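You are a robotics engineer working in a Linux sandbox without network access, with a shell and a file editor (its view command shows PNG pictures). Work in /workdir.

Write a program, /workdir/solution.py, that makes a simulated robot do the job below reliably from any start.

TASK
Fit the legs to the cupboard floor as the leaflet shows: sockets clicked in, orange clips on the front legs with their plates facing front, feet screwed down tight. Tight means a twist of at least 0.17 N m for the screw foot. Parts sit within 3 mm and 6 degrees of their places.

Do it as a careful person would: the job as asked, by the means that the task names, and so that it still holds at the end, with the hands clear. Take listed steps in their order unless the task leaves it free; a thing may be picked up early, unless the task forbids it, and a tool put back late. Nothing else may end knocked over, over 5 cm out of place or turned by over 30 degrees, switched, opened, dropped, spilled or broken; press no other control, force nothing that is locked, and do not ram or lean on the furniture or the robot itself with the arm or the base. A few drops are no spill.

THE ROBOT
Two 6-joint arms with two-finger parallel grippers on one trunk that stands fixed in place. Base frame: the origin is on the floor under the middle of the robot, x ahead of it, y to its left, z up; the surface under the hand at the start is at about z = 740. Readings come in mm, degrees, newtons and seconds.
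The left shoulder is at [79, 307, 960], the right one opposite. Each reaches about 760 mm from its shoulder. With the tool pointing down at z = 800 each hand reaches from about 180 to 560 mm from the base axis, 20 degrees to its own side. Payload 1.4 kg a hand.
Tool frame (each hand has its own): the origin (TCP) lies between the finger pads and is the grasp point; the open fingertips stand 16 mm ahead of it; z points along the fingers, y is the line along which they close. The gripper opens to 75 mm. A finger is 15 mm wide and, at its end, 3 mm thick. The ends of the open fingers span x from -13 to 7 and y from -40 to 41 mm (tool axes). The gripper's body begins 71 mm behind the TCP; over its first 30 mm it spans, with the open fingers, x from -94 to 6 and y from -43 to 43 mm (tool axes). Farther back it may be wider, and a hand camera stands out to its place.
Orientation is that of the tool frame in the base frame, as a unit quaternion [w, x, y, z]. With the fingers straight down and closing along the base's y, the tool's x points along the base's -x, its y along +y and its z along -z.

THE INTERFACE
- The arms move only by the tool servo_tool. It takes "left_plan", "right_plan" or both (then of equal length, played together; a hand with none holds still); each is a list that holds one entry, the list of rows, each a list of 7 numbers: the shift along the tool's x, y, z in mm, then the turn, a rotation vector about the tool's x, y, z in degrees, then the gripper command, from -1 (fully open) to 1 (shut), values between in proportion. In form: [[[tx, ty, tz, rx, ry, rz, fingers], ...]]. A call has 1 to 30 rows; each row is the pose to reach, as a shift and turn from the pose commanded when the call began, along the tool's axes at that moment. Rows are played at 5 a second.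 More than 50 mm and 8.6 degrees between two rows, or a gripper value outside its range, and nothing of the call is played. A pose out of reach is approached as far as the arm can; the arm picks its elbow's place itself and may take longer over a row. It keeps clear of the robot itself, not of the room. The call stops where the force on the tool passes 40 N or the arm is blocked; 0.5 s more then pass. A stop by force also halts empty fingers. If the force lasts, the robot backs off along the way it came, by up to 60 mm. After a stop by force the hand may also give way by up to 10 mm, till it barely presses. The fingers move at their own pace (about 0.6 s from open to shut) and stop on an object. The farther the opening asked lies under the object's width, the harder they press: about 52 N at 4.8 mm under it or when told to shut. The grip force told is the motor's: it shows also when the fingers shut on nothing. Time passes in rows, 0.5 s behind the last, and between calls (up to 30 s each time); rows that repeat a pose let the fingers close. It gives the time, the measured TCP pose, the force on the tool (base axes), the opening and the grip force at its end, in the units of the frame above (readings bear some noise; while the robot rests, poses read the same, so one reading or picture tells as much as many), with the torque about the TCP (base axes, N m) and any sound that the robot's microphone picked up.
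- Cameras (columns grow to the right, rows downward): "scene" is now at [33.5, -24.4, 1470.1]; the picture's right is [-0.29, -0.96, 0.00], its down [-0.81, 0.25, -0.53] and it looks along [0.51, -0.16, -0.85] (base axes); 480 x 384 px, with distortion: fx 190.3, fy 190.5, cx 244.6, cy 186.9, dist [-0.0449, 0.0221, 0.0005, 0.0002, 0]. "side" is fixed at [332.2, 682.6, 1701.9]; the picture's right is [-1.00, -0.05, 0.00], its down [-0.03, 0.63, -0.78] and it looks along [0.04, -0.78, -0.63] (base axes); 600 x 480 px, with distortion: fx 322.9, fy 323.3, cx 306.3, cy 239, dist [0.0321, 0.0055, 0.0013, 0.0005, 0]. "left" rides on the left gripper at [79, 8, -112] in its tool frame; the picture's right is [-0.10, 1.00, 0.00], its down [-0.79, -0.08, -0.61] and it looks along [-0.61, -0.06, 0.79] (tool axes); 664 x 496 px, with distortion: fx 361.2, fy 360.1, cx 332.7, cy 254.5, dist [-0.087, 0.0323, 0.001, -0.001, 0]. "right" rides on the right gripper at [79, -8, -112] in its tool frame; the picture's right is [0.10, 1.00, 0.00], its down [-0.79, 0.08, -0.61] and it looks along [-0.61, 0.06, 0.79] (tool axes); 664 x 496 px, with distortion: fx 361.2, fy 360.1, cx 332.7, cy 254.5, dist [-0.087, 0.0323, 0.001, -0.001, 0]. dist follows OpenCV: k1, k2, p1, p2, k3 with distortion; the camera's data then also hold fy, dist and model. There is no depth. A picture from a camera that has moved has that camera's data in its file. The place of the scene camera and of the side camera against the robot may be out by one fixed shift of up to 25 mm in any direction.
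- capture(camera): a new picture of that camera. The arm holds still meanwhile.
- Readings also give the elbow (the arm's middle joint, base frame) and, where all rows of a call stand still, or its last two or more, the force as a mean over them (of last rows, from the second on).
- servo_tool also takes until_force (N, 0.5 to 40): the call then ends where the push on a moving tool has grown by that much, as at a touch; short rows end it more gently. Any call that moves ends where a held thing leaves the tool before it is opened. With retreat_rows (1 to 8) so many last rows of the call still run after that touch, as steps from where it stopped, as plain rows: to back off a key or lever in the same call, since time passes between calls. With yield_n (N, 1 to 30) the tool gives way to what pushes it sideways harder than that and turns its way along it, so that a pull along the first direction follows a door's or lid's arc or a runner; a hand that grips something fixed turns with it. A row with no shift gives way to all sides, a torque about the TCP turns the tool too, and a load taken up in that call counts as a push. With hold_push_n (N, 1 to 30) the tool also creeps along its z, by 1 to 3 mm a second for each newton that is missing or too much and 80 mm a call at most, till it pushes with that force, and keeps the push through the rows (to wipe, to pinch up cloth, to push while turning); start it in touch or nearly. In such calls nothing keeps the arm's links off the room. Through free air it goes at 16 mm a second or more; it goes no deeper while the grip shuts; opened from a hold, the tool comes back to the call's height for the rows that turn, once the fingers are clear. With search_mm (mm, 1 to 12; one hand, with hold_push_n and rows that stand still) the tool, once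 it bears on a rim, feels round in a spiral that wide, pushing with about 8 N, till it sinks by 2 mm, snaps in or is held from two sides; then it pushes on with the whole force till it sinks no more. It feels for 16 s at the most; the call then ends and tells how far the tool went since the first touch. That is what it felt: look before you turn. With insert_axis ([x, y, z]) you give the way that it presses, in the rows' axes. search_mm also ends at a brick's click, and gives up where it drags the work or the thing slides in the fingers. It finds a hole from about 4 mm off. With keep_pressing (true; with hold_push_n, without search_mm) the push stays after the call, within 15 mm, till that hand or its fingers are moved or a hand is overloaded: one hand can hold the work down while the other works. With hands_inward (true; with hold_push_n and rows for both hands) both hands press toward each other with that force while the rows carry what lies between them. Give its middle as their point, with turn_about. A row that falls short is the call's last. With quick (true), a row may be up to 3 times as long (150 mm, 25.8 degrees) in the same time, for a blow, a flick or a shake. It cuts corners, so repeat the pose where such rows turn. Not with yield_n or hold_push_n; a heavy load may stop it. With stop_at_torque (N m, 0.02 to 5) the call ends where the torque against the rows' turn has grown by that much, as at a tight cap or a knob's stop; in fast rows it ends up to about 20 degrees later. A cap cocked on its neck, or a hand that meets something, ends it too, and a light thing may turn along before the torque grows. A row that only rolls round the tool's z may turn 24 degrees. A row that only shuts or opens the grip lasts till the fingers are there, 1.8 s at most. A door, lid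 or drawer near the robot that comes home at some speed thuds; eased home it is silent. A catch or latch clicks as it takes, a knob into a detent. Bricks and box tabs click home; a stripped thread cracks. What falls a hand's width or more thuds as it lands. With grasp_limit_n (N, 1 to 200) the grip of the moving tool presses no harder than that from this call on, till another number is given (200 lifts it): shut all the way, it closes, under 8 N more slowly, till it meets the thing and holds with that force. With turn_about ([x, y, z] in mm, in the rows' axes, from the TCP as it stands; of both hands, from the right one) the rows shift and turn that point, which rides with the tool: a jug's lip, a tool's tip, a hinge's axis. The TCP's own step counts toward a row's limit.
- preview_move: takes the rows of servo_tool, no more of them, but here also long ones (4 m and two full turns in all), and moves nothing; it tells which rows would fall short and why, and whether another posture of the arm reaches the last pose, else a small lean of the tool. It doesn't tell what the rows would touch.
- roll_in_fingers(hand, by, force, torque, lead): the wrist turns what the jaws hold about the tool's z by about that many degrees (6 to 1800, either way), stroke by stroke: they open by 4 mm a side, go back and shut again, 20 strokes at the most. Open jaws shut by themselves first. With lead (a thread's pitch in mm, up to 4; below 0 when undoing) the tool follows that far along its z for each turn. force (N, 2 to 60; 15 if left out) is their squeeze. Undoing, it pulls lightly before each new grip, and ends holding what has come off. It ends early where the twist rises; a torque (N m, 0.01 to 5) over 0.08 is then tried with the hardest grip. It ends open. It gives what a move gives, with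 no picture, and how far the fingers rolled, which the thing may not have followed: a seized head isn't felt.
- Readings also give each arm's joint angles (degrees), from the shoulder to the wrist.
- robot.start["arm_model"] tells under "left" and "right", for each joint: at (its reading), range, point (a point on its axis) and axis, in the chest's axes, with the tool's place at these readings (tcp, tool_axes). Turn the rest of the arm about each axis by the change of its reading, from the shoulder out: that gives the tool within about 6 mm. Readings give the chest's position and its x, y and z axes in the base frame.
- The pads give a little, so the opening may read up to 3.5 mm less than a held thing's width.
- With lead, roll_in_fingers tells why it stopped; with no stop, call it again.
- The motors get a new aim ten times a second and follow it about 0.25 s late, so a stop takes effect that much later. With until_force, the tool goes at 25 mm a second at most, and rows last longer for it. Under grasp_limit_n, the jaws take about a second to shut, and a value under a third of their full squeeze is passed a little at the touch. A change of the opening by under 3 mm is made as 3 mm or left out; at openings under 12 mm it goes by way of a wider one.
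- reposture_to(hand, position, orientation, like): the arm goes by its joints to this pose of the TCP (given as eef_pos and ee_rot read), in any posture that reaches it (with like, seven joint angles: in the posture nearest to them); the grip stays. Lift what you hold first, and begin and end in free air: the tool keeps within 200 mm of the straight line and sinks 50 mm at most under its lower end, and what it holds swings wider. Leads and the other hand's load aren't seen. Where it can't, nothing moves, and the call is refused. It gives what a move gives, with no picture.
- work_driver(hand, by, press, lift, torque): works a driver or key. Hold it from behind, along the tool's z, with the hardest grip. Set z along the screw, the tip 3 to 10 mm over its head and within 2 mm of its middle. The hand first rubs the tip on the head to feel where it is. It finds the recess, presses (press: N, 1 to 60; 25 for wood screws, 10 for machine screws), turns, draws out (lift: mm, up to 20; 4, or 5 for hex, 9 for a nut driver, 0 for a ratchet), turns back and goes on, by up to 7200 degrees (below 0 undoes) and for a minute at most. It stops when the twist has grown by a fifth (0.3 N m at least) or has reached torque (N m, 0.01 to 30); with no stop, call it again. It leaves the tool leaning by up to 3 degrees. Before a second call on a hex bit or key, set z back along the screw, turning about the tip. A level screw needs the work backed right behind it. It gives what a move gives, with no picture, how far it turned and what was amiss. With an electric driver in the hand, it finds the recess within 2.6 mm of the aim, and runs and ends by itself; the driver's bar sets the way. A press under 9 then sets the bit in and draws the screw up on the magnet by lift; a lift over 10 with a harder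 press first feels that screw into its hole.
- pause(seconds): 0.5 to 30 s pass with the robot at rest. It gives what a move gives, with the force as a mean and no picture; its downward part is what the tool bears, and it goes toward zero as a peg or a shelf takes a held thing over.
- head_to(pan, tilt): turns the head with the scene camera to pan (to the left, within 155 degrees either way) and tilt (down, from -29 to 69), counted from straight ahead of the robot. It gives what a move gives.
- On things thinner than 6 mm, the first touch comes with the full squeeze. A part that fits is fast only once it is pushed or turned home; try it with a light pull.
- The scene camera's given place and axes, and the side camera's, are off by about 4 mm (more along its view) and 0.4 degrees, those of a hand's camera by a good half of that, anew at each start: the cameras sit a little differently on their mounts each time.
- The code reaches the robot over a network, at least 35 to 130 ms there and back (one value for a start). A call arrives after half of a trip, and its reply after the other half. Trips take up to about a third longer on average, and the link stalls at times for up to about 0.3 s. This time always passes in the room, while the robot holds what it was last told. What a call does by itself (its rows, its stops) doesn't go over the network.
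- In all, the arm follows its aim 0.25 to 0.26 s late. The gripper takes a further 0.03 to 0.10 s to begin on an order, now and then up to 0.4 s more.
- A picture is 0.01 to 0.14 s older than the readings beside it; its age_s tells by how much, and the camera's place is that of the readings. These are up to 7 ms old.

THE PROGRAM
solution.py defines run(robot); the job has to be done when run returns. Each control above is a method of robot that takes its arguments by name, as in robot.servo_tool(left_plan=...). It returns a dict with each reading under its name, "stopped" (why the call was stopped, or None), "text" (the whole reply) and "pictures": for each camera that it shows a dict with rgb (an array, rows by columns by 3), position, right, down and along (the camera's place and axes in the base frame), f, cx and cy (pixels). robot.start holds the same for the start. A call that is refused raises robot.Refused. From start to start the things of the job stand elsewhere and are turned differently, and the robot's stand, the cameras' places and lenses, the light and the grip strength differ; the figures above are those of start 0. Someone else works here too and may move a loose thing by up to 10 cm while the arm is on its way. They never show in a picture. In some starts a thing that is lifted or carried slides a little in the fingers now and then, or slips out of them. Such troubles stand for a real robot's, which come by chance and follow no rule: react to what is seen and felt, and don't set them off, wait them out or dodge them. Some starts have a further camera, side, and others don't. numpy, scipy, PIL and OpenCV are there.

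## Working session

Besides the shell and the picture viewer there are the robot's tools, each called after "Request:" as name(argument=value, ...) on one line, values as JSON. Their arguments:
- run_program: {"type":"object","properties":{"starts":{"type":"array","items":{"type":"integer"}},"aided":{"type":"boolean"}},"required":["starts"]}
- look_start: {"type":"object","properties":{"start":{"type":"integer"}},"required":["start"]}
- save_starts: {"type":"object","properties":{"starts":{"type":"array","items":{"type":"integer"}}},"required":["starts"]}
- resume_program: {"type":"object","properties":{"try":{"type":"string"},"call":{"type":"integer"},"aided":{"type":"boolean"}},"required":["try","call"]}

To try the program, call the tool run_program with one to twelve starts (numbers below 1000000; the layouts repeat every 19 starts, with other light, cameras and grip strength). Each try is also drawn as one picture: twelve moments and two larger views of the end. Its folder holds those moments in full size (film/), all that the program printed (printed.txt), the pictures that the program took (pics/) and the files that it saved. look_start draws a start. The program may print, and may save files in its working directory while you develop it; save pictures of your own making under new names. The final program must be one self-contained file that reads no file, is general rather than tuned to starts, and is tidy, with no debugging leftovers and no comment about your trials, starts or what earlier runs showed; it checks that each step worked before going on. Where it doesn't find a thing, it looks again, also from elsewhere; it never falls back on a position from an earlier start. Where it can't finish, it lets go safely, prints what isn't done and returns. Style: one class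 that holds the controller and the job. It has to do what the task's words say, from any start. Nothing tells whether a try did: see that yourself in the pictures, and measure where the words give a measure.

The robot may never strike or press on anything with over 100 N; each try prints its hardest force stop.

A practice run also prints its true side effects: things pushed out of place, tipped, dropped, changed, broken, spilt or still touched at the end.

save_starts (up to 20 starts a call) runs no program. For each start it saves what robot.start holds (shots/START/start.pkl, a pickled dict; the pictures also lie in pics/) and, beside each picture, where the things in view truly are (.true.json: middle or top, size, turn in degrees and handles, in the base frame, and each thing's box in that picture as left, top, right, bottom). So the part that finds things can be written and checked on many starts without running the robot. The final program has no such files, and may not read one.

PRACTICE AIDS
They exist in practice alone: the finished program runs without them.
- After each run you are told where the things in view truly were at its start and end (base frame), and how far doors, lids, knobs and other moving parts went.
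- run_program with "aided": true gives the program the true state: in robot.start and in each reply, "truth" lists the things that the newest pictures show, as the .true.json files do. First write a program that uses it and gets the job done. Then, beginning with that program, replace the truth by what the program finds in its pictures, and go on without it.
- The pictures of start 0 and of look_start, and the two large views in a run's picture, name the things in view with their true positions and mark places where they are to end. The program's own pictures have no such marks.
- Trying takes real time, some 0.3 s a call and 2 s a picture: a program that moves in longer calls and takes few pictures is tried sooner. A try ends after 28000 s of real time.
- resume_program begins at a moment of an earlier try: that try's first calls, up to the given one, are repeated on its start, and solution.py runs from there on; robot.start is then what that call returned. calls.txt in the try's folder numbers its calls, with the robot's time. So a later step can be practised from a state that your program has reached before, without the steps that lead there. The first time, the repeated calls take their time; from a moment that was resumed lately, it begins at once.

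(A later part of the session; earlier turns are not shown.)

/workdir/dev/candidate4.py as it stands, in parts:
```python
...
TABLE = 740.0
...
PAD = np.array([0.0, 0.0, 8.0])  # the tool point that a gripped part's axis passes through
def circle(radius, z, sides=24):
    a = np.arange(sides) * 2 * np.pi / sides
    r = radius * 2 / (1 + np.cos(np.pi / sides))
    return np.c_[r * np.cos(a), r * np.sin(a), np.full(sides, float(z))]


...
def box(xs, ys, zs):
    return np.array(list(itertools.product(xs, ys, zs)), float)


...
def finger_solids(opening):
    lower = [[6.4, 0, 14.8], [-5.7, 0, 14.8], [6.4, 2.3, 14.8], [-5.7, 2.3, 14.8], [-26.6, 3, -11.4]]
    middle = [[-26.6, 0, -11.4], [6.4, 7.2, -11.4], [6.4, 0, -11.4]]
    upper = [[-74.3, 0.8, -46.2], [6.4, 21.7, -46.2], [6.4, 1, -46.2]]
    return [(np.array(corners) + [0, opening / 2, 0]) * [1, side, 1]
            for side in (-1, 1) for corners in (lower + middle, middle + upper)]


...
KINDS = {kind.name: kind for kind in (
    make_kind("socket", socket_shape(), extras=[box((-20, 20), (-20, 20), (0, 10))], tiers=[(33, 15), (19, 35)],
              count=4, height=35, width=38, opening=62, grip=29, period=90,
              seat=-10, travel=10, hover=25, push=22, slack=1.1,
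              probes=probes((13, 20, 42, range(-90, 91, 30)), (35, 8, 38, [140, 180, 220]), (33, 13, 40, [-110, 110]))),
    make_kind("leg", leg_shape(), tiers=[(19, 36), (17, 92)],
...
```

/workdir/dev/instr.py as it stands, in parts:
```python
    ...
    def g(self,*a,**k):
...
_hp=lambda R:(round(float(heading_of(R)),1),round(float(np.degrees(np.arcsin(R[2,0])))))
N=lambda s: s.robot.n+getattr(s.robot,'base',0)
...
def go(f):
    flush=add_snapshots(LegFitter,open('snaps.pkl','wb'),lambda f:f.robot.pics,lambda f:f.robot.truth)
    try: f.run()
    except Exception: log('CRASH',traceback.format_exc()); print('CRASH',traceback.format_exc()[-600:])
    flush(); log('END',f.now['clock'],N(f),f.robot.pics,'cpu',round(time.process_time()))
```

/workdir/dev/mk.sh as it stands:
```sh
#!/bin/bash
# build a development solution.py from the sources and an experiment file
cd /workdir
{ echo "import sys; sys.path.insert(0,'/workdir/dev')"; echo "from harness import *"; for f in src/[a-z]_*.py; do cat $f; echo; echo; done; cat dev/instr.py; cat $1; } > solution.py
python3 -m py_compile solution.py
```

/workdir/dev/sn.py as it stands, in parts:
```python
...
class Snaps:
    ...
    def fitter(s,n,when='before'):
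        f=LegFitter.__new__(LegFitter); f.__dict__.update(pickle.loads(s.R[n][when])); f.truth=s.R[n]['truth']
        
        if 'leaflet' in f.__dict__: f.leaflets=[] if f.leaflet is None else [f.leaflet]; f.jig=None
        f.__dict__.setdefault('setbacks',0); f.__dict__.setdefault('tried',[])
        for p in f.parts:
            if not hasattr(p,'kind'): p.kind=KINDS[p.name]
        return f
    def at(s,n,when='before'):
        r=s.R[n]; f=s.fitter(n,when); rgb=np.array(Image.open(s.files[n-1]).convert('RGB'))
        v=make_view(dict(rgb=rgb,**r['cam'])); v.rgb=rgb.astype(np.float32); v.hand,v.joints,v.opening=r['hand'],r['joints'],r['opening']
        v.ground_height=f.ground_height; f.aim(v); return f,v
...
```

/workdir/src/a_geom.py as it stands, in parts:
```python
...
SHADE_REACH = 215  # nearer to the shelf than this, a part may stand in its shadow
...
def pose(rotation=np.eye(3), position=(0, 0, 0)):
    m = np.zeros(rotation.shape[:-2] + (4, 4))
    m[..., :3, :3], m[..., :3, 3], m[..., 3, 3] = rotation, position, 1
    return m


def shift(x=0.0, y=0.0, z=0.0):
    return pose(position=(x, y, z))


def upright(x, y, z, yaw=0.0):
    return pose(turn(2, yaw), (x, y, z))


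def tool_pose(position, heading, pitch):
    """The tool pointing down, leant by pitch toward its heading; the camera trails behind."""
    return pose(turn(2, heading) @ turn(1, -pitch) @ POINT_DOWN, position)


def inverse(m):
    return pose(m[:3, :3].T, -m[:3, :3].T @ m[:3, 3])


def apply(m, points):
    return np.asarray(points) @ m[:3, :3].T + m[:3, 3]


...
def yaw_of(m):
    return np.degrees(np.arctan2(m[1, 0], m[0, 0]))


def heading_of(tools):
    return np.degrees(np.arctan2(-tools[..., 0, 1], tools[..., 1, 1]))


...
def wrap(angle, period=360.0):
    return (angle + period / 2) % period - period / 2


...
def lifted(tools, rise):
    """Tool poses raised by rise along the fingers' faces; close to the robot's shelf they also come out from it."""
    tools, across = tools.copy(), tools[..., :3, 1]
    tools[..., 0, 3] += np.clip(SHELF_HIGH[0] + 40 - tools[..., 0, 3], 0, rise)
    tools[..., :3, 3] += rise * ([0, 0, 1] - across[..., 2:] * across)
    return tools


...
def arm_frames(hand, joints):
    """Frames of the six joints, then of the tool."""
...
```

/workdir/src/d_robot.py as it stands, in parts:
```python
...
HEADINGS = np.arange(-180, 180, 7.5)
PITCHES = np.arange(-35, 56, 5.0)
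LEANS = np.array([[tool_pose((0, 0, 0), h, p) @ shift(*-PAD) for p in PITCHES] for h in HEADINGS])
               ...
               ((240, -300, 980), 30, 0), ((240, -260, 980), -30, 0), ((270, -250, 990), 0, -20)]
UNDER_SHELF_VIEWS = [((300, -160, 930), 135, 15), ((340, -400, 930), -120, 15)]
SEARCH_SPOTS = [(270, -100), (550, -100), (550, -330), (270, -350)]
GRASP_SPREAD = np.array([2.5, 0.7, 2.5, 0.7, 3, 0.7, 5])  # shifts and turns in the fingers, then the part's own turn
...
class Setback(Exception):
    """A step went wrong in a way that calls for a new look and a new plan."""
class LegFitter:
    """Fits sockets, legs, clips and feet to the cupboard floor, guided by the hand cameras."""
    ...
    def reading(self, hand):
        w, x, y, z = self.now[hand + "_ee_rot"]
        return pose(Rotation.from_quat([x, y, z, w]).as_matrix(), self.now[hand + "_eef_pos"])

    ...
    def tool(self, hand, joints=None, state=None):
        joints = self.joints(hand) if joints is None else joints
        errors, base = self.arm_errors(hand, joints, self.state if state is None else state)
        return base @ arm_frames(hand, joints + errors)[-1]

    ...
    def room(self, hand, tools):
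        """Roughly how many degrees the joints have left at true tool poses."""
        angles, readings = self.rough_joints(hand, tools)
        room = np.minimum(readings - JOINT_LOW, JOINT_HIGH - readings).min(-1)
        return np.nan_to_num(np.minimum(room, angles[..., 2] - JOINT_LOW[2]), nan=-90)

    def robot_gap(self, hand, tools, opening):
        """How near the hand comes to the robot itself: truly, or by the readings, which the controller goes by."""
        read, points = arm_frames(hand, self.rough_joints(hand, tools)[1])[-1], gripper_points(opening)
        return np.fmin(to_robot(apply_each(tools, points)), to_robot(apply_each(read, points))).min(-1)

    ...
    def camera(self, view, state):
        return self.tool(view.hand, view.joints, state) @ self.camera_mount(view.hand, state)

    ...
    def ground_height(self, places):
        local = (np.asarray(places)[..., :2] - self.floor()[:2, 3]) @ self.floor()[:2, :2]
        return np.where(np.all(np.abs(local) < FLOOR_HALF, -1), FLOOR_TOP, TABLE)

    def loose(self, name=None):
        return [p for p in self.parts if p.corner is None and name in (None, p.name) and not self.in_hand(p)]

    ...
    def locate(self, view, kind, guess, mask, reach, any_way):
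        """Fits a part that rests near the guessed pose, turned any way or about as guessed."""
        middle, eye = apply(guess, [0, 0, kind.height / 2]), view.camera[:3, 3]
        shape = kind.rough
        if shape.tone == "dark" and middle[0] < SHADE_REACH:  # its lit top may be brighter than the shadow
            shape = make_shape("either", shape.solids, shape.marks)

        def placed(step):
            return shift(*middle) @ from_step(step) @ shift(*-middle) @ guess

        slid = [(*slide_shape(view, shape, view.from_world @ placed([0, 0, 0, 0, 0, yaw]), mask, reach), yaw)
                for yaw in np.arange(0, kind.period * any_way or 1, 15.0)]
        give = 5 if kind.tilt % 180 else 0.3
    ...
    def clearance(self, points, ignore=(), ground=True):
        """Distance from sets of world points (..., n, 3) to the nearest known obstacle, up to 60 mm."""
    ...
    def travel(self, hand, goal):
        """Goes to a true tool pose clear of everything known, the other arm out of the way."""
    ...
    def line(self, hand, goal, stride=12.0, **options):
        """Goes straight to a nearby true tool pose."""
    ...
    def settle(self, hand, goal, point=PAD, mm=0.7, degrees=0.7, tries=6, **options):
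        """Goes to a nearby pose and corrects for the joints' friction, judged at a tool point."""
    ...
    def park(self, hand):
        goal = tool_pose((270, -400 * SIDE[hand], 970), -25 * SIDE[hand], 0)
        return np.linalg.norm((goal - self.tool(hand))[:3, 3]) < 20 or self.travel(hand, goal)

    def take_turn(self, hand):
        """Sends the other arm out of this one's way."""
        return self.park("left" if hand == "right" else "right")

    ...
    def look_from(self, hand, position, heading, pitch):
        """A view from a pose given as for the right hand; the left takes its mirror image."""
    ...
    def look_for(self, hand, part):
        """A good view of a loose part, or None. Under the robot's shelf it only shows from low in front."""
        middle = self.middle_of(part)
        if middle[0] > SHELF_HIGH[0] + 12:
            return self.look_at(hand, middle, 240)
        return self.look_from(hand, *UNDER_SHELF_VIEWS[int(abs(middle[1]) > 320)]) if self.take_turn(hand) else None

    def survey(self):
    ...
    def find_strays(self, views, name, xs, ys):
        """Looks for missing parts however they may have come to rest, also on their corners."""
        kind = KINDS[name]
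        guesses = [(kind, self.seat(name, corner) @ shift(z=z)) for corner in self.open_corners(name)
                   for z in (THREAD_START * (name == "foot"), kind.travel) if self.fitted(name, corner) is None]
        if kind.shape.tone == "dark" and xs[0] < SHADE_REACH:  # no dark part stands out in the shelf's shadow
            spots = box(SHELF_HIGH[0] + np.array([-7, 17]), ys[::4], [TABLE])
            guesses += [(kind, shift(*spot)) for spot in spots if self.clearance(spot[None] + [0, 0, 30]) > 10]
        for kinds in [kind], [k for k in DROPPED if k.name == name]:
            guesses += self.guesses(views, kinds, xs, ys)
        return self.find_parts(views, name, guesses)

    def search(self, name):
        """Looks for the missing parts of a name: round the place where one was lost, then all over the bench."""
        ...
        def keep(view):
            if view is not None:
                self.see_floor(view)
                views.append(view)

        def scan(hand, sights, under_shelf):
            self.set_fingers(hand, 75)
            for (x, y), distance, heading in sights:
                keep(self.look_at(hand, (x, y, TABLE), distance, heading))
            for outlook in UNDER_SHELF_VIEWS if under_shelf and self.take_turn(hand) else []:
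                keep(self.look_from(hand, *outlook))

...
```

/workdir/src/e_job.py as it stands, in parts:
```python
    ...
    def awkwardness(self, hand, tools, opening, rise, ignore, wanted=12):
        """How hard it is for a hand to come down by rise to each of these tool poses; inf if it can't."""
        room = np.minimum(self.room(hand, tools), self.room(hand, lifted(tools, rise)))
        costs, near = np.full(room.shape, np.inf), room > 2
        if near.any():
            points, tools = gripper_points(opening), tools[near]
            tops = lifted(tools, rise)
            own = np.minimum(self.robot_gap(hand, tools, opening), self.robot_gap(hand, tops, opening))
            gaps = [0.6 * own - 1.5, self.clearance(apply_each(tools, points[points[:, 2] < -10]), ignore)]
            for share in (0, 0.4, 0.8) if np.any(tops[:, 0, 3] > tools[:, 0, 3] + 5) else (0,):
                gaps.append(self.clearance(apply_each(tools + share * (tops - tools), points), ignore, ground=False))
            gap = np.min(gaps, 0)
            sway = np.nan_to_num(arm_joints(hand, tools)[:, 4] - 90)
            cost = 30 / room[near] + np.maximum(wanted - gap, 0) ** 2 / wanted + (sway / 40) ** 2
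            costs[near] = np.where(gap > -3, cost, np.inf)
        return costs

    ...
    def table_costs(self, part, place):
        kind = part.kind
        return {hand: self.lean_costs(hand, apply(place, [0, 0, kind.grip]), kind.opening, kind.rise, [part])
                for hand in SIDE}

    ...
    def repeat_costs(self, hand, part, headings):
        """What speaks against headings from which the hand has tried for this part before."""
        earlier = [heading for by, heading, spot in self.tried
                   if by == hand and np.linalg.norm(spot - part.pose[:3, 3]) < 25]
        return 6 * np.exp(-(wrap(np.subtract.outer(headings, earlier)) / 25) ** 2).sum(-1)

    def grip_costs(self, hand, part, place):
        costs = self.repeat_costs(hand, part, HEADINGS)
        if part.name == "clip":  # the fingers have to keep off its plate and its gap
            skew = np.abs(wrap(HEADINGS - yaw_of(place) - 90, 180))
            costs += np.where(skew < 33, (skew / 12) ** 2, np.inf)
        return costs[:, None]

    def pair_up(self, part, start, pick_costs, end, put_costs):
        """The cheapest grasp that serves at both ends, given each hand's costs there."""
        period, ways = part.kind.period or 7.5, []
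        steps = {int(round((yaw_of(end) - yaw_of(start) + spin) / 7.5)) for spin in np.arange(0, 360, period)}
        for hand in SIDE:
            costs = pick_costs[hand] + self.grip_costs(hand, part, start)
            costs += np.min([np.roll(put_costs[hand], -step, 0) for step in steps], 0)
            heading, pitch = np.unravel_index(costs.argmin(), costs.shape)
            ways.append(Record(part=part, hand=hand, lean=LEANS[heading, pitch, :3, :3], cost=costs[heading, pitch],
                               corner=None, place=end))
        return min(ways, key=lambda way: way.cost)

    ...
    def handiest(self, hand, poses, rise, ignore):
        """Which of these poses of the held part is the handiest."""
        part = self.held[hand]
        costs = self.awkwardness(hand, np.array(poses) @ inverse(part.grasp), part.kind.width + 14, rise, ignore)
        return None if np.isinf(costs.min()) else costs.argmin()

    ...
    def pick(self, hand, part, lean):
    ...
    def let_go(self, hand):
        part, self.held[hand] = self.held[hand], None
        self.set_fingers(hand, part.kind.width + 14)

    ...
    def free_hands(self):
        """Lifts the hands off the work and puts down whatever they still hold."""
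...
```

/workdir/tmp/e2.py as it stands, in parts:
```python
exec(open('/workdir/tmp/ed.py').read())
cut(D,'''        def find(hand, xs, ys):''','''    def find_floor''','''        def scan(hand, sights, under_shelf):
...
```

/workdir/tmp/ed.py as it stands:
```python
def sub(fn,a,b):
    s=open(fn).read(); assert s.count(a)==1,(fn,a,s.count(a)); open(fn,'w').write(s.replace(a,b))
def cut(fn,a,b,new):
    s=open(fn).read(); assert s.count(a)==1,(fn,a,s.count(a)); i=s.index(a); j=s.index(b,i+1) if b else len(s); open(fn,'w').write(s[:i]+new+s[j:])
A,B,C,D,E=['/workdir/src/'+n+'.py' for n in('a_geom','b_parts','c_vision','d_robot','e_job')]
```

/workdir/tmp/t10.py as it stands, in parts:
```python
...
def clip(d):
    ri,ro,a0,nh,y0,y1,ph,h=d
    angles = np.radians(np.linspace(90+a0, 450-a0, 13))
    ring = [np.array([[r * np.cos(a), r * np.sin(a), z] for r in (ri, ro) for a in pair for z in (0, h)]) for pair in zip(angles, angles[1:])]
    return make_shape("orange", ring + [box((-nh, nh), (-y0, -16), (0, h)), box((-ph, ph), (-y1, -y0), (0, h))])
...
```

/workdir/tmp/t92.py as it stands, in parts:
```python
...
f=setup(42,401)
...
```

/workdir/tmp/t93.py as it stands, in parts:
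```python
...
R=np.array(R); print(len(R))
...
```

```bash
cd /workdir && cat > tmp/t96.py <<'EOF'
exec(open('/workdir/dev/sn.py').read())
S=Snaps(45,403); f,v=S.at(71,'after'); T=f.tool('right',v.joints); clip=min(f.loose('clip'),key=lambda p:p.pose[0,3])
print('clip pick',_hp(T),'clip yaw',yaw_of(clip.pose),'skew',wrap(heading_of(T)-yaw_of(clip.pose)-90,180),clip.pose[:3,3])
from scipy.spatial import ConvexHull
def gap(tool,op=60):
    pts=apply(inverse(tool),box((-22,-18,18,22),(-31,-28),(0,8,16))); g=[]
    for s in finger_solids(op):
        E=ConvexHull(s).equations; g.append((pts@E[:,:3].T+E[:,3]).max(1).min())
    return min(g)
print('skew\\pitch',PITCHES[::2])
for h in (-180,0):
  for sk in (-30,-22,-15,-8,0,8,15,22,30):
    print(h+90,sk,np.array([min(gap(shift(z=z)@tool_pose((0,0,12.5),h+90+sk,p)@shift(*-PAD)) for z in (0,5,10,15)) for p in PITCHES[::2]]))
for st,n,name in ((403,67,'foot'),(404,139,'leg')):
    S=Snaps(45,st); f,v=S.at(n,'after'); p=min(f.loose(name),key=lambda p:p.pose[0,3]); h=v.hand; k=p.kind
    tools=shift(*apply(p.pose,[0,0,k.grip]))@LEANS; c=f.table_costs(p,p.pose)[h]; i0=np.argmin(abs(HEADINGS))
    print(name,p.pose[:3,3],'read-true',(f.reading(h) if 0 else arm_frames(h,v.joints)[-1]-f.tool(h,v.joints))[:3,3])
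    for i in range(i0-3,i0+4): print(' ',HEADINGS[i],'gap',f.robot_gap(h,tools[i,:5],k.opening),'cost',c[i,:5],'room',f.room(h,tools[i,:5]))
EOF
python3 tmp/t96.py; sed -n '/^def tool_pose/,/^def to_box/p' src/a_geom.py | head -30
```

```text
clip pick (-112.4, 25) clip yaw -52.07709291556057 skew 29.686489091749877 [ 285.7 -251.6  739.9]
skew\pitch [-35. -25. -15.  -5.   5.  15.  25.  35.  45.  55.]
-90 -30 [-1.1 -1.1 -0.9  0.2  0.6  2.   3.4  4.3  4.3  4.9]
-90 -22 [-1.9 -1.2 -0.9  1.7  4.1  6.1  7.7  8.8  8.7  8.6]
-90 -15 [ 0.7  0.7  1.5  4.4  7.2  9.5 11.2 12.4 12.  11.6]
-90 -8 [ 3.9  3.9  4.3  6.8  9.9 12.5 14.5 15.7 15.2 14.5]
-90 0 [ 7.8  7.8  8.   9.2 12.7 15.6 17.7 19.  18.4 17.7]
-90 8 [ 3.9  3.9  4.3  6.8  9.9 12.5 14.5 15.7 15.2 14.5]
-90 15 [ 0.7  0.7  1.5  4.4  7.2  9.5 11.2 12.4 12.  11.6]
-90 22 [-1.9 -1.2 -0.9  1.7  4.1  6.1  7.7  8.8  8.7  8.6]
-90 30 [-1.1 -1.1 -0.9  0.2  0.6  2.   3.4  4.3  4.3  4.9]
90 -30 [ 3.6  3.7  4.7  5.8  6.5  5.5  4.1  2.4  0.5 -1.7]
90 -22 [ 7.   6.9  8.3 10.  10.9  9.8  8.2  6.1  3.7  0.9]
90 -15 [ 9.1 10.2 11.  13.3 14.6 13.3 11.5  9.1  6.2  3. ]
90 -8 [11.2 12.2 13.7 16.5 17.9 16.5 14.5 11.8  8.6  4.9]
90 0 [14.  15.  16.9 19.5 21.2 19.7 17.5 14.5 10.9  8. ]
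90 8 [11.2 12.2 13.7 16.5 17.9 16.5 14.5 11.8  8.6  4.9]
90 15 [ 9.1 10.2 11.  13.3 14.6 13.3 11.5  9.1  6.2  3. ]
90 22 [ 7.   6.9  8.3 10.  10.9  9.8  8.2  6.1  3.7  0.9]
90 30 [ 3.6  3.7  4.7  5.8  6.5  5.5  4.1  2.4  0.5 -1.7]
foot [167.4 356.2 742.1] read-true [-2.5  1.5  9.4]
  -22.5 gap [ -1.9  -6.1 -10.5 -15.  -16.7] cost [27.3  inf  inf  inf  inf] room [38.6 39.8 35.8 31.8 27.9]
  -15.0 gap [  3.6   0.6  -1.2  -5.5 -10.3] cost [19.6 23.5 26.3  inf  inf] room [36.9 41.1 37.5 33.4 29.3]
  -7.5 gap [ 10.5   7.2   3.8  -3.4 -10.8] cost [25.6 24.1 20.1  inf  inf] room [35.5 39.8 39.  34.7 30.5]
  0.0 gap [ 12.2  10.    4.7  -6.  -15.5] cost [inf inf inf inf inf] room [34.3 38.7 40.1 35.8 31.5]
  7.5 gap [  7.5   5.7   1.7  -6.6 -17.8] cost [inf inf inf inf inf] room [33.5 37.9 41.  36.6 32.2]
  15.0 gap [  2.6  -1.3  -1.6  -6.2 -17.1] cost [ inf  inf 27.3  inf  inf] room [32.9 37.4 41.6 37.1 32.6]
  22.5 gap [ -1.9  -6.1 -10.5 -15.  -18.2] cost [inf inf inf inf inf] room [32.7 37.1 41.6 37.4 32.9]
leg [ 173.5 -363.   740.8] read-true [-1.3  2.6  0.1]
  -22.5 gap [ -2.6  -4.4  -6.2  -8.1 -10. ] cost [inf inf inf inf inf] room [31.8 35.7 39.5 37.5 33.5]
  -15.0 gap [-0.6 -0.7 -1.2 -3.1 -8.9] cost [26.  25.1 24.9  inf  inf] room [32.1 36.  39.8 37.2 33.2]
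  -7.5 gap [ 2.6  1.4  0.2 -0.6 -8.9] cost [21.7 22.2 23.  23.9  inf] room [32.8 36.6 40.3 36.6 32.6]
  0.0 gap [ 7.3  6.1  4.9  2.9 -6.4] cost [16.7 16.9 17.4 19.2  inf] room [33.6 37.4 39.5 35.7 31.8]
  7.5 gap [ 2.6  1.4  0.2 -0.6 -1.9] cost [21.5 22.1 22.9 23.5 26.1] room [34.8 38.4 38.3 34.5 30.8]
  15.0 gap [-0.6 -0.7 -1.2 -3.1 -5.1] cost [25.6 24.9 24.7  inf  inf] room [36.1 39.6 36.8 33.2 29.6]
  22.5 gap [ -2.6  -4.4  -6.2  -8.1 -10. ] cost [inf inf inf inf inf] room [37.7 38.5 35.  31.6 28.2]
def tool_pose(position, heading, pitch):
    """The tool pointing down, leant by pitch toward its heading; the camera trails behind."""
    return pose(turn(2, heading) @ turn(1, -pitch) @ POINT_DOWN, position)


def inverse(m):
    return pose(m[:3, :3].T, -m[:3, :3].T @ m[:3, 3])


def apply(m, points):
    return np.asarray(points) @ m[:3, :3].T + m[:3, 3]


def apply_each(poses, points):
    return points @ np.swapaxes(poses[..., :3, :3], -1, -2) + poses[..., None, :3, 3]


def from_step(step):
    """Pose from a shift (mm) and a rotation vector (degrees)."""
    return pose(cv2.Rodrigues(np.radians(np.asarray(step[3:], float)))[0], step[:3])


def to_step(m):
    return np.r_[m[:3, 3], Rotation.from_matrix(m[:3, :3]).as_rotvec(degrees=True)]


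def yaw_of(m):
    return np.degrees(np.arctan2(m[1, 0], m[0, 0]))
```

```bash
cd /workdir && cat > tmp/t97.py <<'EOF'
import glob,re,numpy as np,collections
wrap=lambda a,p=360:(a+p/2)%p-p/2
rows=[]
for d in sorted(glob.glob('runs/0[2-4]*_start*')):
    try: L=open(d+'/log.txt').read().split('\n')
    except FileNotFoundError: continue
    for i,l in enumerate(L):
        m=re.match(r'PLAN clip \[(.*?)\] (\w+) (\S+) (\S+) -> (\S+)',l)
        if not m: continue
        yaw=w=res=held=None
        for k in L[i+1:i+40]:
            a=re.search(r'locate .* clip .*true \(\[.*\], (\S+), ',k)
            if a: yaw=float(a[1])
            a=re.search(r'held p\d+ sup (\S+) n \d+ (.*)',k)
            if a and held is None: held=a[2]
            if k.startswith(('PICKED','SETBACK')): res=k[:45]; break
        if yaw is None: continue
        r=wrap(float(m[3])-yaw); fam=90*np.sign(r); rows.append((fam,round(abs(r-fam)),-int(m[4]),d[5:],res,held))
print(len(rows),collections.Counter(r[0] for r in rows))
for r in sorted(rows,key=lambda r:(r[0],r[2])):
    if (r[0]<0 and (r[2]<5 or r[1]>20)) or r[1]>22 or not r[4] or 'SETB' in r[4]: print(*r)
EOF
python3 tmp/t97.py | cut -c1-150
```

```text
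Traceback (most recent call last):
  File "/workdir/tmp/t97.py", line 18, in <module>
    r=wrap(float(m[3])-yaw); fam=90*np.sign(r); rows.append((fam,round(abs(r-fam)),-int(m[4]),d[5:],res,held))
                                                                                    ~~~^^^^^^
ValueError: invalid literal for int() with base 10: '15.0'
```

```bash
cd /workdir && sed -i 's/-int(m\[4\])/-int(float(m[4]))/' tmp/t97.py && python3 tmp/t97.py | cut -c1-130 | head -70
```

```text
94 Counter({np.float64(90.0): 93, np.float64(-90.0): 1})
-90.0 26 15 023_start31 PICKED right clip w 36.0 # 377 540.2 [-0.5  0.1  1.7 -0.6 -0.2 -0.2 -0. ]
```

```bash
cd /workdir && cat > tmp/e3.py <<'EOF'
exec(open('/workdir/tmp/ed.py').read())
sub(D,'''        if shape.tone == "dark" and middle[0] < SHADE_REACH:  # its lit top may be brighter than the shadow''',
'''        if shape.tone != "orange" and middle[0] < SHADE_REACH:  # half in shadow, it is both brighter and darker''')
sub(D,'''        if kind.shape.tone == "dark" and xs[0] < SHADE_REACH:  # no dark part stands out in the shelf's shadow''',
'''        if kind.shape.tone != "orange" and xs[0] < SHADE_REACH:  # only colour stands out in the shelf's shadow''')
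sub(E,'''            cost = 30 / room[near] + np.maximum(wanted - gap, 0) ** 2 / wanted + (sway / 40) ** 2
''','''            cost = 30 / room[near] + np.maximum(wanted - gap, 0) ** 2 / wanted + (sway / 40) ** 2
            cost += np.maximum(8 - own, 0) ** 2 / 2  # so near to the robot itself, the controller may hold the hand back
''')
cut(E,'''        costs = self.repeat_costs(hand, part, HEADINGS)
''','''    def pair_up''','''        costs = self.repeat_costs(hand, part, HEADINGS)[:, None]
        if part.name == "clip":  # the fingers have to keep off its plate and its gap
            turns = wrap(HEADINGS - yaw_of(place))[:, None]
            skew, over_plate = np.abs(np.abs(turns) - 90), (turns < 0) * np.maximum(10 - PITCHES, 0)
            costs = costs + np.where(skew < 33, (skew / 12) ** 2 + over_plate / 2, np.inf)
        return costs

''')
EOF
python3 tmp/e3.py; cat > tmp/t98.py <<'EOF'
exec(open('/workdir/dev/sn.py').read())
import time
for st,pics,near,name in ((404,range(25,30),(201,301),'foot'),(403,range(23,28),(182,341),'foot'),(401,range(25,30),(210,218),'foot'),(400,range(25,30),(228,398),'foot')):
    S=Snaps(45,st); f=S.fitter(pics[-1],'after'); V=[]
    for n in pics:
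        g,v=S.at(n,'after'); V.append(v)
    f.parts=[p for p in f.parts if not(p.name==name and p.pose[0,3]<185)]
    xs,ys=np.array(near,float)[:,None]+np.arange(-170,171,4.0); W=[]
    w=f.weigh
    def weigh(*a):
        r=w(*a); W.append(r); return r
    f.weigh=weigh; t=time.time()
    r=f.find_strays(V,name,xs,ys)
    print(st,[v.camera[:3,3].round().tolist() for v in V][-3:],[(p.pose[:2,3],p.kind.tilt,p.kind is KINDS[name]) for p in r],f'{time.time()-t:.1f}s')
    print('   ',[(round(float(s),2),p.pose[:2,3].round().tolist(),p.kind.tilt,p.kind is KINDS[name]) for s,p in sorted(W,key=lambda x:-x[0])[:5] if p])
EOF
python3 tmp/t98.py
cat >> tmp/t93.py <<'EOF'
print('third')
i,j=keep.index((300,-160,930,135,15)),keep.index((340,-400,930,-120,15)); base=R[i]+R[j]
w=np.tile(np.exp(-((ys+320)/70)**2),4)
for k in np.argsort(-(np.minimum(R,0.8)*w).sum(1))[:5]:
    print(keep[k],round(float(f.room(hand,tool_pose(keep[k][:3],*keep[k][3:])))))
    for a in R[k].reshape(4,-1): print('    ',''.join(str(int(9*x)) for x in a))
EOF
python3 tmp/t93.py | sed -n '/third/,$p'
```

```text
404 [[382.0, 234.0, 1018.0], [388.0, 298.0, 1018.0], [177.0, -47.0, 1062.0]] [(array([166.3, 303.8]), 0, True)] 1.9s
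    [(0.98, [166.0, 304.0], 0, True), (0.96, [167.0, 303.0], 0, True), (0.51, [175.0, 301.0], 157, False), (0.47, [307.0, 244.0], 0, False), (0.47, [180.0, 141.0], 0, True)]
403 [[380.0, 226.0, 1015.0], [383.0, 304.0, 1018.0], [171.0, -59.0, 1063.0]] [(array([164.9, 356.1]), 0, True)] 2.3s
    [(0.91, [165.0, 356.0], 0, True), (0.91, [165.0, 356.0], 0, True), (0.77, [184.0, 340.0], 0, True), (0.77, [184.0, 340.0], 0, True), (0.65, [184.0, 340.0], 0, False)]
401 [[211.0, 274.0, 1116.0], [378.0, 229.0, 1020.0], [390.0, 305.0, 1020.0]] [(array([172.4, 219.1]), 0, True)] 3.0s
    [(0.97, [172.0, 219.0], 0, True), (0.97, [172.0, 219.0], 0, True), (0.82, [172.0, 219.0], 0, False), (0.73, [172.0, 219.0], 0, True), (0.51, [157.0, 207.0], 72, False)]
400 [[198.0, 446.0, 1115.0], [378.0, 230.0, 1015.0], [387.0, 304.0, 1016.0]] [(array([168.3, 427.8]), 0, True)] 2.9s
    [(0.97, [168.0, 428.0], 0, True), (0.97, [168.0, 428.0], 0, True), (0.87, [168.0, 428.0], 0, False), (0.66, [150.0, 423.0], 72, False), (0.55, [173.0, 428.0], 0, True)]
third
(380, -400, 930, 90, 15) 9
     0000007766554400000000000
     0000887776654400000000000
     0000888776655400000000000
     0009988877665000000000000
(380, -280, 930, -105, 15) 10
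     0556677780000000000000000
     0556677888000000000000000
     0066778889900000000000000
     0067788899900000000000000
(380, -320, 930, 105, 0) 16
     0000077777600000000000000
     0000888777700000000000000
     0008888887700000000000000
     0008888888000000000000000
(380, -280, 930, 120, 0) 8
     0000777777000000000000000
     0000777777000000000000000
     0000888877000000000000000
     0008888888000000000000000
(380, -360, 930, -120, 0) 17
     0000777770000000000000000
     0000777888000000000000000
     0000888888000000000000000
     0000888888800000000000000
```

```bash
cd /workdir && cat > tmp/e4.py <<'EOF'
exec(open('/workdir/tmp/ed.py').read())
cut(D,'UNDER_SHELF_VIEWS = [','SEARCH_SPOTS =','''UNDER_SHELF_VIEWS = {200: ((300, -160, 930), 135, 15), 340: ((380, -320, 930), 105, 0),
                     410: ((340, -400, 930), -120, 15)}  # by how far to the side they look
''')
sub(D,'''        return self.look_from(hand, *UNDER_SHELF_VIEWS[int(abs(middle[1]) > 320)]) if self.take_turn(hand) else None
''','''        nearest = min(UNDER_SHELF_VIEWS, key=lambda aside: abs(aside - abs(middle[1])))
        return self.look_from(hand, *UNDER_SHELF_VIEWS[nearest]) if self.take_turn(hand) else None
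''')
sub(D,'for outlook in UNDER_SHELF_VIEWS if under','for outlook in UNDER_SHELF_VIEWS.values() if under')
EOF
python3 tmp/e4.py; cat > dev/x13.py <<'EOF'
def run(robot):
    f=LegFitter(Rec(robot)); rng=np.random.default_rng(int(abs(sum(robot.start['right_eef_pos'])*10+robot.start['pictures']['left']['rgb'].sum())))
    survey=LegFitter.survey
    def hide(f):
        ok=survey(f); olds=[]
        for name in (rng.choice(['foot','foot','socket']),rng.choice(['clip','leg'])):
            part=min(f.loose(name),key=lambda p:p.pose[0,3]); old=part.pose.copy(); way=None
            try:
                for x0 in np.arange(162+rng.uniform(0,14),200,4):
                    for y in old[1,3]+rng.permutation(np.arange(-90,91,15)):
                        place=upright(x0,y,TABLE,yaw_of(old))
                        if np.linalg.norm(place[:2,3]-old[:2,3])<50: continue
                        if f.clearance(place[:3,3][None]+[0,0,5],[part],ground=False)<45 or f.ground_height(place[:3,3]+circle(50,0)).max()>TABLE: continue
                        w=f.pair_up(part,part.pose,f.table_costs(part,part.pose),place,f.table_costs(part,place))
                        if w.cost<32: way=w; break
                    if way: break
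                if not way: log('NOPLACE',name); continue
                f.pick(way.hand,part,way.lean)
                h=way.hand; poses=[way.place@upright(0,0,0,s) for s in np.arange(0,360,KINDS[name].period or 7.5)]
                c=f.handiest(h,poses,30,[]); goal=poses[c or 0]@inverse(part.grasp)
                if c is None or not f.travel(h,lifted(goal,35)) or not f.settle(h,lifted(goal,4),mm=2,tries=3): raise Setback('no way under the shelf')
                f.line(h,shift(z=-8)@goal,2,until_force=8); part.pose=f.tool(h)@part.grasp; f.let_go(h); f.line(h,lifted(f.tool(h),KINDS[name].rise+10))
                log('HIDDEN',name,part.pose[:2,3],'from',old[:2,3],'#',N(f)); olds.append((part,old)); f.park(h)
            except Setback as e: log('SETUP SETBACK',e); f.free_hands()
        for part,old in olds: part.pose=old
        f.tried=[]; return ok
    LegFitter.survey=hide
    go(f)
EOF
dev/mk.sh dev/x13.py; awk 'length>120' src/*.py
```

```text
            cost += np.maximum(8 - own, 0) ** 2 / 2  # so near to the robot itself, the controller may hold the hand back
```

Request:
run_program(starts=[400,401,404,406], aided=true)

```text
start 400: the program ran to its end; ended at 1341 s after 877 calls; force stops 0; side effects: none; picture: runs/046_start400/film.png
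truly, at the start (base frame, mm): cupboard floor middle [356.0, 87.0, 749.0], turned -13.0 degrees; cabinet leg middle [193.0, -142.0, 786.0], turned -55.0 degrees; cabinet leg middle [278.0, -112.0, 786.0], turned -102.0 degrees; cabinet leg middle [362.0, -107.0, 786.0], turned -84.0 degrees; cabinet leg middle [486.0, -165.0, 786.0], turned -70.0 degrees; plinth clip middle [278.0, -182.0, 748.0], turned -81.0 degrees; plinth clip middle [399.0, -176.0, 748.0], turned -146.0 degrees; leg socket middle [224.0, 316.0, 757.0], turned -90.0 degrees; screw foot middle [229.0, 395.0, 756.0], turned -164.0 degrees; leg socket middle [308.0, 291.0, 757.0], turned -97.0 degrees; screw foot middle [442.0, 402.0, 756.0], turned -98.0 degrees; leg socket middle [397.0, 289.0, 757.0], turned -90.0 degrees; screw foot middle [339.0, 394.0, 756.0], turned 139.0 degrees; leg socket middle [528.0, 309.0, 757.0], turned -89.0 degrees; screw foot middle [584.0, 397.0, 756.0], turned 105.0 degrees; star knob middle [286.0, 590.0, 832.0], turned -90.0 degrees
truly, at the end (base frame, mm): cupboard floor middle [357.0, 88.0, 749.0], turned -12.0 degrees; cabinet leg middle [238.0, 37.0, 809.0], turned -104.0 degrees; cabinet leg middle [478.0, 148.0, 809.0], turned -14.0 degrees; cabinet leg middle [443.0, -9.0, 809.0], turned -104.0 degrees; cabinet leg middle [273.0, 193.0, 809.0], turned -14.0 degrees; plinth clip middle [236.0, 29.0, 807.0], turned -13.0 degrees; plinth clip middle [442.0, -16.0, 807.0], turned -12.0 degrees; leg socket middle [238.0, 37.0, 765.0], turned -102.0 degrees; screw foot middle [273.0, 193.0, 848.0], turned -60.0 degrees; leg socket middle [273.0, 193.0, 765.0], turned 168.0 degrees; screw foot middle [478.0, 148.0, 848.0], turned -137.0 degrees; leg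 socket middle [478.0, 148.0, 765.0], turned -102.0 degrees; screw foot middle [238.0, 37.0, 848.0], turned 59.0 degrees; leg socket middle [443.0, -9.0, 765.0], turned -102.0 degrees; screw foot middle [443.0, -9.0, 848.0], turned 39.0 degrees; star knob middle [286.0, 590.0, 832.0], turned -90.0 degrees
Trying again: a socket is not where it was.
Trying again: a clip is not where it was.
Trying again: the clip can't be brought to a free place.
Trying again: a foot is not where it was.
All legs are fitted.

start 401: the program ran to its end; ended at 1261 s after 822 calls; force stops 0; side effects: none; picture: runs/046_start401/film.png
truly, at the start (base frame, mm): cupboard floor middle [327.0, -108.0, 749.0], turned -86.0 degrees; cabinet leg middle [204.0, -326.0, 786.0], turned -94.0 degrees; cabinet leg middle [337.0, -324.0, 786.0], turned -78.0 degrees; cabinet leg middle [405.0, -312.0, 786.0], turned 31.0 degrees; cabinet leg middle [514.0, -268.0, 786.0], turned -52.0 degrees; plinth clip middle [241.0, -412.0, 748.0], turned -72.0 degrees; plinth clip middle [419.0, -399.0, 748.0], turned -140.0 degrees; leg socket middle [214.0, 133.0, 757.0], turned -88.0 degrees; screw foot middle [210.0, 216.0, 756.0], turned 87.0 degrees; leg socket middle [309.0, 101.0, 757.0], turned -106.0 degrees; screw foot middle [333.0, 216.0, 756.0], turned -79.0 degrees; leg socket middle [384.0, 125.0, 757.0], turned -91.0 degrees; screw foot middle [606.0, 156.0, 756.0], turned 102.0 degrees; leg socket middle [494.0, 135.0, 757.0], turned -56.0 degrees; screw foot middle [436.0, 277.0, 756.0], turned 55.0 degrees; star knob middle [286.0, 390.0, 832.0], turned -90.0 degrees
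truly, at the end (base frame, mm): cupboard floor middle [328.0, -108.0, 749.0], turned -86.0 degrees; cabinet leg middle [260.0, -218.0, 809.0], turned 92.0 degrees; cabinet leg middle [419.0, -207.0, 809.0], turned -87.0 degrees; cabinet leg middle [245.0, -9.0, 809.0], turned 93.0 degrees; plinth clip middle [252.0, -219.0, 807.0], turned -87.0 degrees; plinth clip middle [237.0, -9.0, 807.0], turned -85.0 degrees; leg socket middle [245.0, -9.0, 765.0], turned 94.0 degrees; screw foot middle [245.0, -9.0, 848.0], turned 151.0 degrees; leg socket middle [419.0, -207.0, 765.0], turned -176.0 degrees; screw foot middle [419.0, -207.0, 848.0], turned -127.0 degrees; leg socket middle [405.0, 3.0, 766.0], turned -86.0 degrees; screw foot middle [260.0, -218.0, 848.0], turned 46.0 degrees; leg socket middle [260.0, -218.0, 765.0], turned -86.0 degrees; star knob middle [286.0, 390.0, 832.0], turned -90.0 degrees; bridge bar middle [311.0, 390.0, 816.0], turned -90.0 degrees; cracked roller middle [286.0, 390.0, 789.0], turned -90.0 degrees
Trying again: a socket is not where it was.
Trying again: the clip does not sit right.
All legs are fitted.

start 404: the program ran to its end; ended at 1162 s after 776 calls; force stops 0; side effects: none; picture: runs/046_start404/film.png
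truly, at the start (base frame, mm): cupboard floor middle [345.0, -15.0, 749.0], turned -90.0 degrees; cabinet leg middle [202.0, -270.0, 786.0], turned -68.0 degrees; cabinet leg middle [269.0, -206.0, 786.0], turned -83.0 degrees; cabinet leg middle [396.0, -211.0, 786.0], turned -80.0 degrees; cabinet leg middle [497.0, -207.0, 786.0], turned -45.0 degrees; plinth clip middle [299.0, -294.0, 748.0], turned -80.0 degrees; plinth clip middle [489.0, -302.0, 748.0], turned -122.0 degrees; leg socket middle [221.0, 217.0, 757.0], turned -166.0 degrees; screw foot middle [201.0, 301.0, 756.0], turned 140.0 degrees; leg socket middle [311.0, 233.0, 757.0], turned -92.0 degrees; screw foot middle [458.0, 382.0, 756.0], turned -25.0 degrees; leg socket middle [387.0, 214.0, 757.0], turned -110.0 degrees; screw foot middle [360.0, 317.0, 756.0], turned 136.0 degrees; leg socket middle [473.0, 245.0, 757.0], turned -79.0 degrees; screw foot middle [621.0, 296.0, 756.0], turned -51.0 degrees; star knob middle [286.0, 490.0, 832.0], turned -90.0 degrees
truly, at the end (base frame, mm): cupboard floor middle [346.0, -15.0, 749.0], turned -90.0 degrees; cabinet leg middle [270.0, 90.0, 809.0], turned -92.0 degrees; cabinet leg middle [270.0, -120.0, 809.0], turned -91.0 degrees; cabinet leg middle [430.0, -120.0, 809.0], turned -91.0 degrees; cabinet leg middle [430.0, 90.0, 809.0], turned -1.0 degrees; plinth clip middle [262.0, -120.0, 807.0], turned -90.0 degrees; plinth clip middle [262.0, 90.0, 807.0], turned -87.0 degrees; leg socket middle [270.0, 90.0, 765.0], turned 180.0 degrees; screw foot middle [270.0, 90.0, 848.0], turned -154.0 degrees; leg socket middle [430.0, 90.0, 765.0], turned -90.0 degrees; screw foot middle [430.0, 90.0, 848.0], turned -72.0 degrees; leg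 socket middle [270.0, -120.0, 765.0], turned 180.0 degrees; screw foot middle [270.0, -120.0, 848.0], turned 114.0 degrees; leg socket middle [430.0, -120.0, 766.0], turned -90.0 degrees; screw foot middle [430.0, -120.0, 848.0], turned -101.0 degrees; star knob middle [286.0, 490.0, 832.0], turned -90.0 degrees
Trying again: a leg is not where it was.
All legs are fitted.

start 406: the program ran to its end; ended at 1550 s after 984 calls; force stops 0; side effects: lg clip on the floor; picture: runs/046_start406/film.png
truly, at the start (base frame, mm): cupboard floor middle [327.0, 40.0, 749.0], turned -87.0 degrees; cabinet leg middle [217.0, -215.0, 786.0], turned -82.0 degrees; cabinet leg middle [318.0, -158.0, 786.0], turned -110.0 degrees; cabinet leg middle [380.0, -154.0, 786.0], turned -69.0 degrees; cabinet leg middle [460.0, -200.0, 786.0], turned -58.0 degrees; plinth clip middle [302.0, -254.0, 748.0], turned -90.0 degrees; plinth clip middle [373.0, -258.0, 748.0], turned -109.0 degrees; leg socket middle [203.0, 259.0, 757.0], turned -117.0 degrees; screw foot middle [463.0, 431.0, 756.0], turned 132.0 degrees; leg socket middle [305.0, 254.0, 757.0], turned -76.0 degrees; screw foot middle [249.0, 349.0, 756.0], turned -175.0 degrees; leg socket middle [392.0, 279.0, 757.0], turned -95.0 degrees; screw foot middle [366.0, 379.0, 756.0], turned -53.0 degrees; leg socket middle [470.0, 264.0, 757.0], turned -108.0 degrees; screw foot middle [630.0, 310.0, 756.0], turned -39.0 degrees; star knob middle [286.0, 540.0, 832.0], turned -90.0 degrees
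truly, at the end (base frame, mm): cupboard floor middle [328.0, 40.0, 749.0], turned -87.0 degrees; cabinet leg middle [257.0, -68.0, 809.0], turned 2.0 degrees; cabinet leg middle [408.0, 148.0, 809.0], turned -87.0 degrees; cabinet leg middle [248.0, 141.0, 809.0], turned 3.0 degrees; cabinet leg middle [417.0, -61.0, 809.0], turned 2.0 degrees; plinth clip middle [172.0, -344.0, 8.0], turned -90.0 degrees; plinth clip middle [240.0, 140.0, 807.0], turned -84.0 degrees; leg socket middle [248.0, 141.0, 765.0], turned -87.0 degrees; screw foot middle [463.0, 431.0, 756.0], turned 132.0 degrees; leg socket middle [407.0, 148.0, 766.0], turned -177.0 degrees; screw foot middle [168.0, 349.0, 756.0], turned -175.0 degrees; leg socket middle [257.0, -68.0, 766.0], turned -177.0 degrees; screw foot middle [366.0, 379.0, 756.0], turned -53.0 degrees; leg socket middle [417.0, -61.0, 766.0], turned -177.0 degrees; screw foot middle [630.0, 310.0, 756.0], turned -39.0 degrees; star knob middle [286.0, 540.0, 832.0], turned -90.0 degrees
Trying again: a socket is not where it was.
Trying again: a clip is not where it was.
Trying again: a clip can't be found.
Trying again: a clip can't be found.
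Trying again: a clip can't be found.
Trying again: a clip can't be found.
Trying again: a clip can't be found.
Trying again: a clip can't be found.
Trying again: a clip can't be found.
Trying again: a clip can't be found.
Trying again: a clip can't be found.
Not done: 1 x clip, 4 x foot
```

```bash
cd /workdir && for d in runs/046_*; do echo $d; sed -n '/^survey/,$p' $d/log.txt | grep -E "HIDDEN|FOUND|SETBACK|NOPLACE|CRASH|TRAVEL|END|PLAN.*\[ ?1[0-9][0-9]" | cut -c1-100; done
```

```text
runs/046_start400
HIDDEN foot [174.7 397. ] from [228.8 398.5] # 67
HIDDEN clip [ 173.2 -237.4] from [ 286.9 -177.6] # 81
SETBACK a socket is not where it was # 86 p 28 130.1
FOUND socket [([460.0, 252.0], 3, 0)] 6.5s []
PLAN leg [ 192.8 -140.4] right -0.0 10 -> None cost 15.5 1.6s
SETBACK a clip is not where it was # 317 p 85 434.6
FOUND clip [([173.0, -238.0], -81, 0)] 2.5s []
PLAN clip [ 173.4 -238.3] right 7.5 30 -> None cost 23.6 2.1s
SETBACK the clip can't be brought to a free place # 347 p 93 484.0
FOUND clip [([198.0, -239.0], -82, 0)] 1.8s []
PLAN clip [ 198.  -239.2] right 15.0 20 -> None cost 25.0 2.1s
SETBACK a foot is not where it was # 741 p 160 1112.8
FOUND foot [([178.0, 399.0], 0, 0)] 3.3s []
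PLAN foot [178.  398.6] left -7.5 25 -> 2 cost 11.7 0.4s
END 1341.0 877 185 cpu 96
runs/046_start401
HIDDEN socket [169.7  91. ] from [213.8 135.6] # 67
SETUP SETBACK the fingers did not get round a leg
SETBACK a socket is not where it was # 144 p 42 206.6
FOUND socket [([171.0, 91.0], 4, 0)] 7.2s [([404.0, 3.0, 766.0], 1), ([260.0, -218.0, 766.0], 1)]
PLAN socket [171.1  90.6] left -0.0 30 -> None cost 25.6 1.7s
SETBACK the clip does not sit right # 376 p 94 533.7
END 1261.1 822 169 cpu 80
runs/046_start404
NOPLACE foot
HIDDEN leg [ 178.1 -346.3] from [ 201.6 -272.3] # 70
SETBACK a leg is not where it was # 231 p 64 310.1
FOUND leg [([178.0, -346.0], 2, 0)] 3.9s []
PLAN leg [ 178.  -346.4] right -0.0 25 -> None cost 25.4 1.6s
END 1162.3 776 159 cpu 79
runs/046_start406
HIDDEN foot [171.4 351.5] from [252.3 350.3] # 67
HIDDEN clip [ 180.2 -344.4] from [ 309.1 -253.5] # 80
SETBACK a socket is not where it was # 85 p 28 138.1
FOUND socket [([501.0, 318.0], 73, 0)] 6.5s []
SETBACK a clip is not where it was # 319 p 82 460.9
FOUND clip [] 3.4s [([172.0, -344.0, 8.0], 0), ([240.0, 140.0, 807.0], 0)]
FOUND clip [] 3.8s [([172.0, -344.0, 8.0], 0), ([240.0, 140.0, 807.0], 0)]
SETBACK a clip can't be found # 410 p 110 601.0
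FOUND clip [] 3.5s [([172.0, -344.0, 8.0], 0), ([240.0, 140.0, 807.0], 0)]
SETBACK a clip can't be found # 480 p 132 714.7
FOUND clip [] 4.2s [([172.0, -344.0, 8.0], 0), ([240.0, 140.0, 807.0], 0)]
SETBACK a clip can't be found # 552 p 154 840.6
FOUND clip [] 3.7s [([172.0, -344.0, 8.0], 0), ([240.0, 140.0, 807.0], 0)]
SETBACK a clip can't be found # 625 p 176 954.2
FOUND clip [] 3.9s [([172.0, -344.0, 8.0], 0), ([240.0, 140.0, 807.0], 0)]
SETBACK a clip can't be found # 696 p 198 1069.9
FOUND clip [] 3.8s [([172.0, -344.0, 8.0], 0), ([240.0, 140.0, 807.0], 0)]
SETBACK a clip can't be found # 766 p 220 1182.5
FOUND clip [] 4.3s [([172.0, -344.0, 8.0], 0), ([240.0, 140.0, 807.0], 0)]
SETBACK a clip can't be found # 838 p 242 1309.3
FOUND clip [] 3.6s [([172.0, -344.0, 8.0], 0), ([240.0, 140.0, 807.0], 0)]
SETBACK a clip can't be found # 911 p 264 1423.2
FOUND clip [] 3.4s [([172.0, -344.0, 8.0], 0), ([240.0, 140.0, 807.0], 0)]
SETBACK a clip can't be found # 982 p 286 1539.1
END 1549.7 984 286 cpu 152
```

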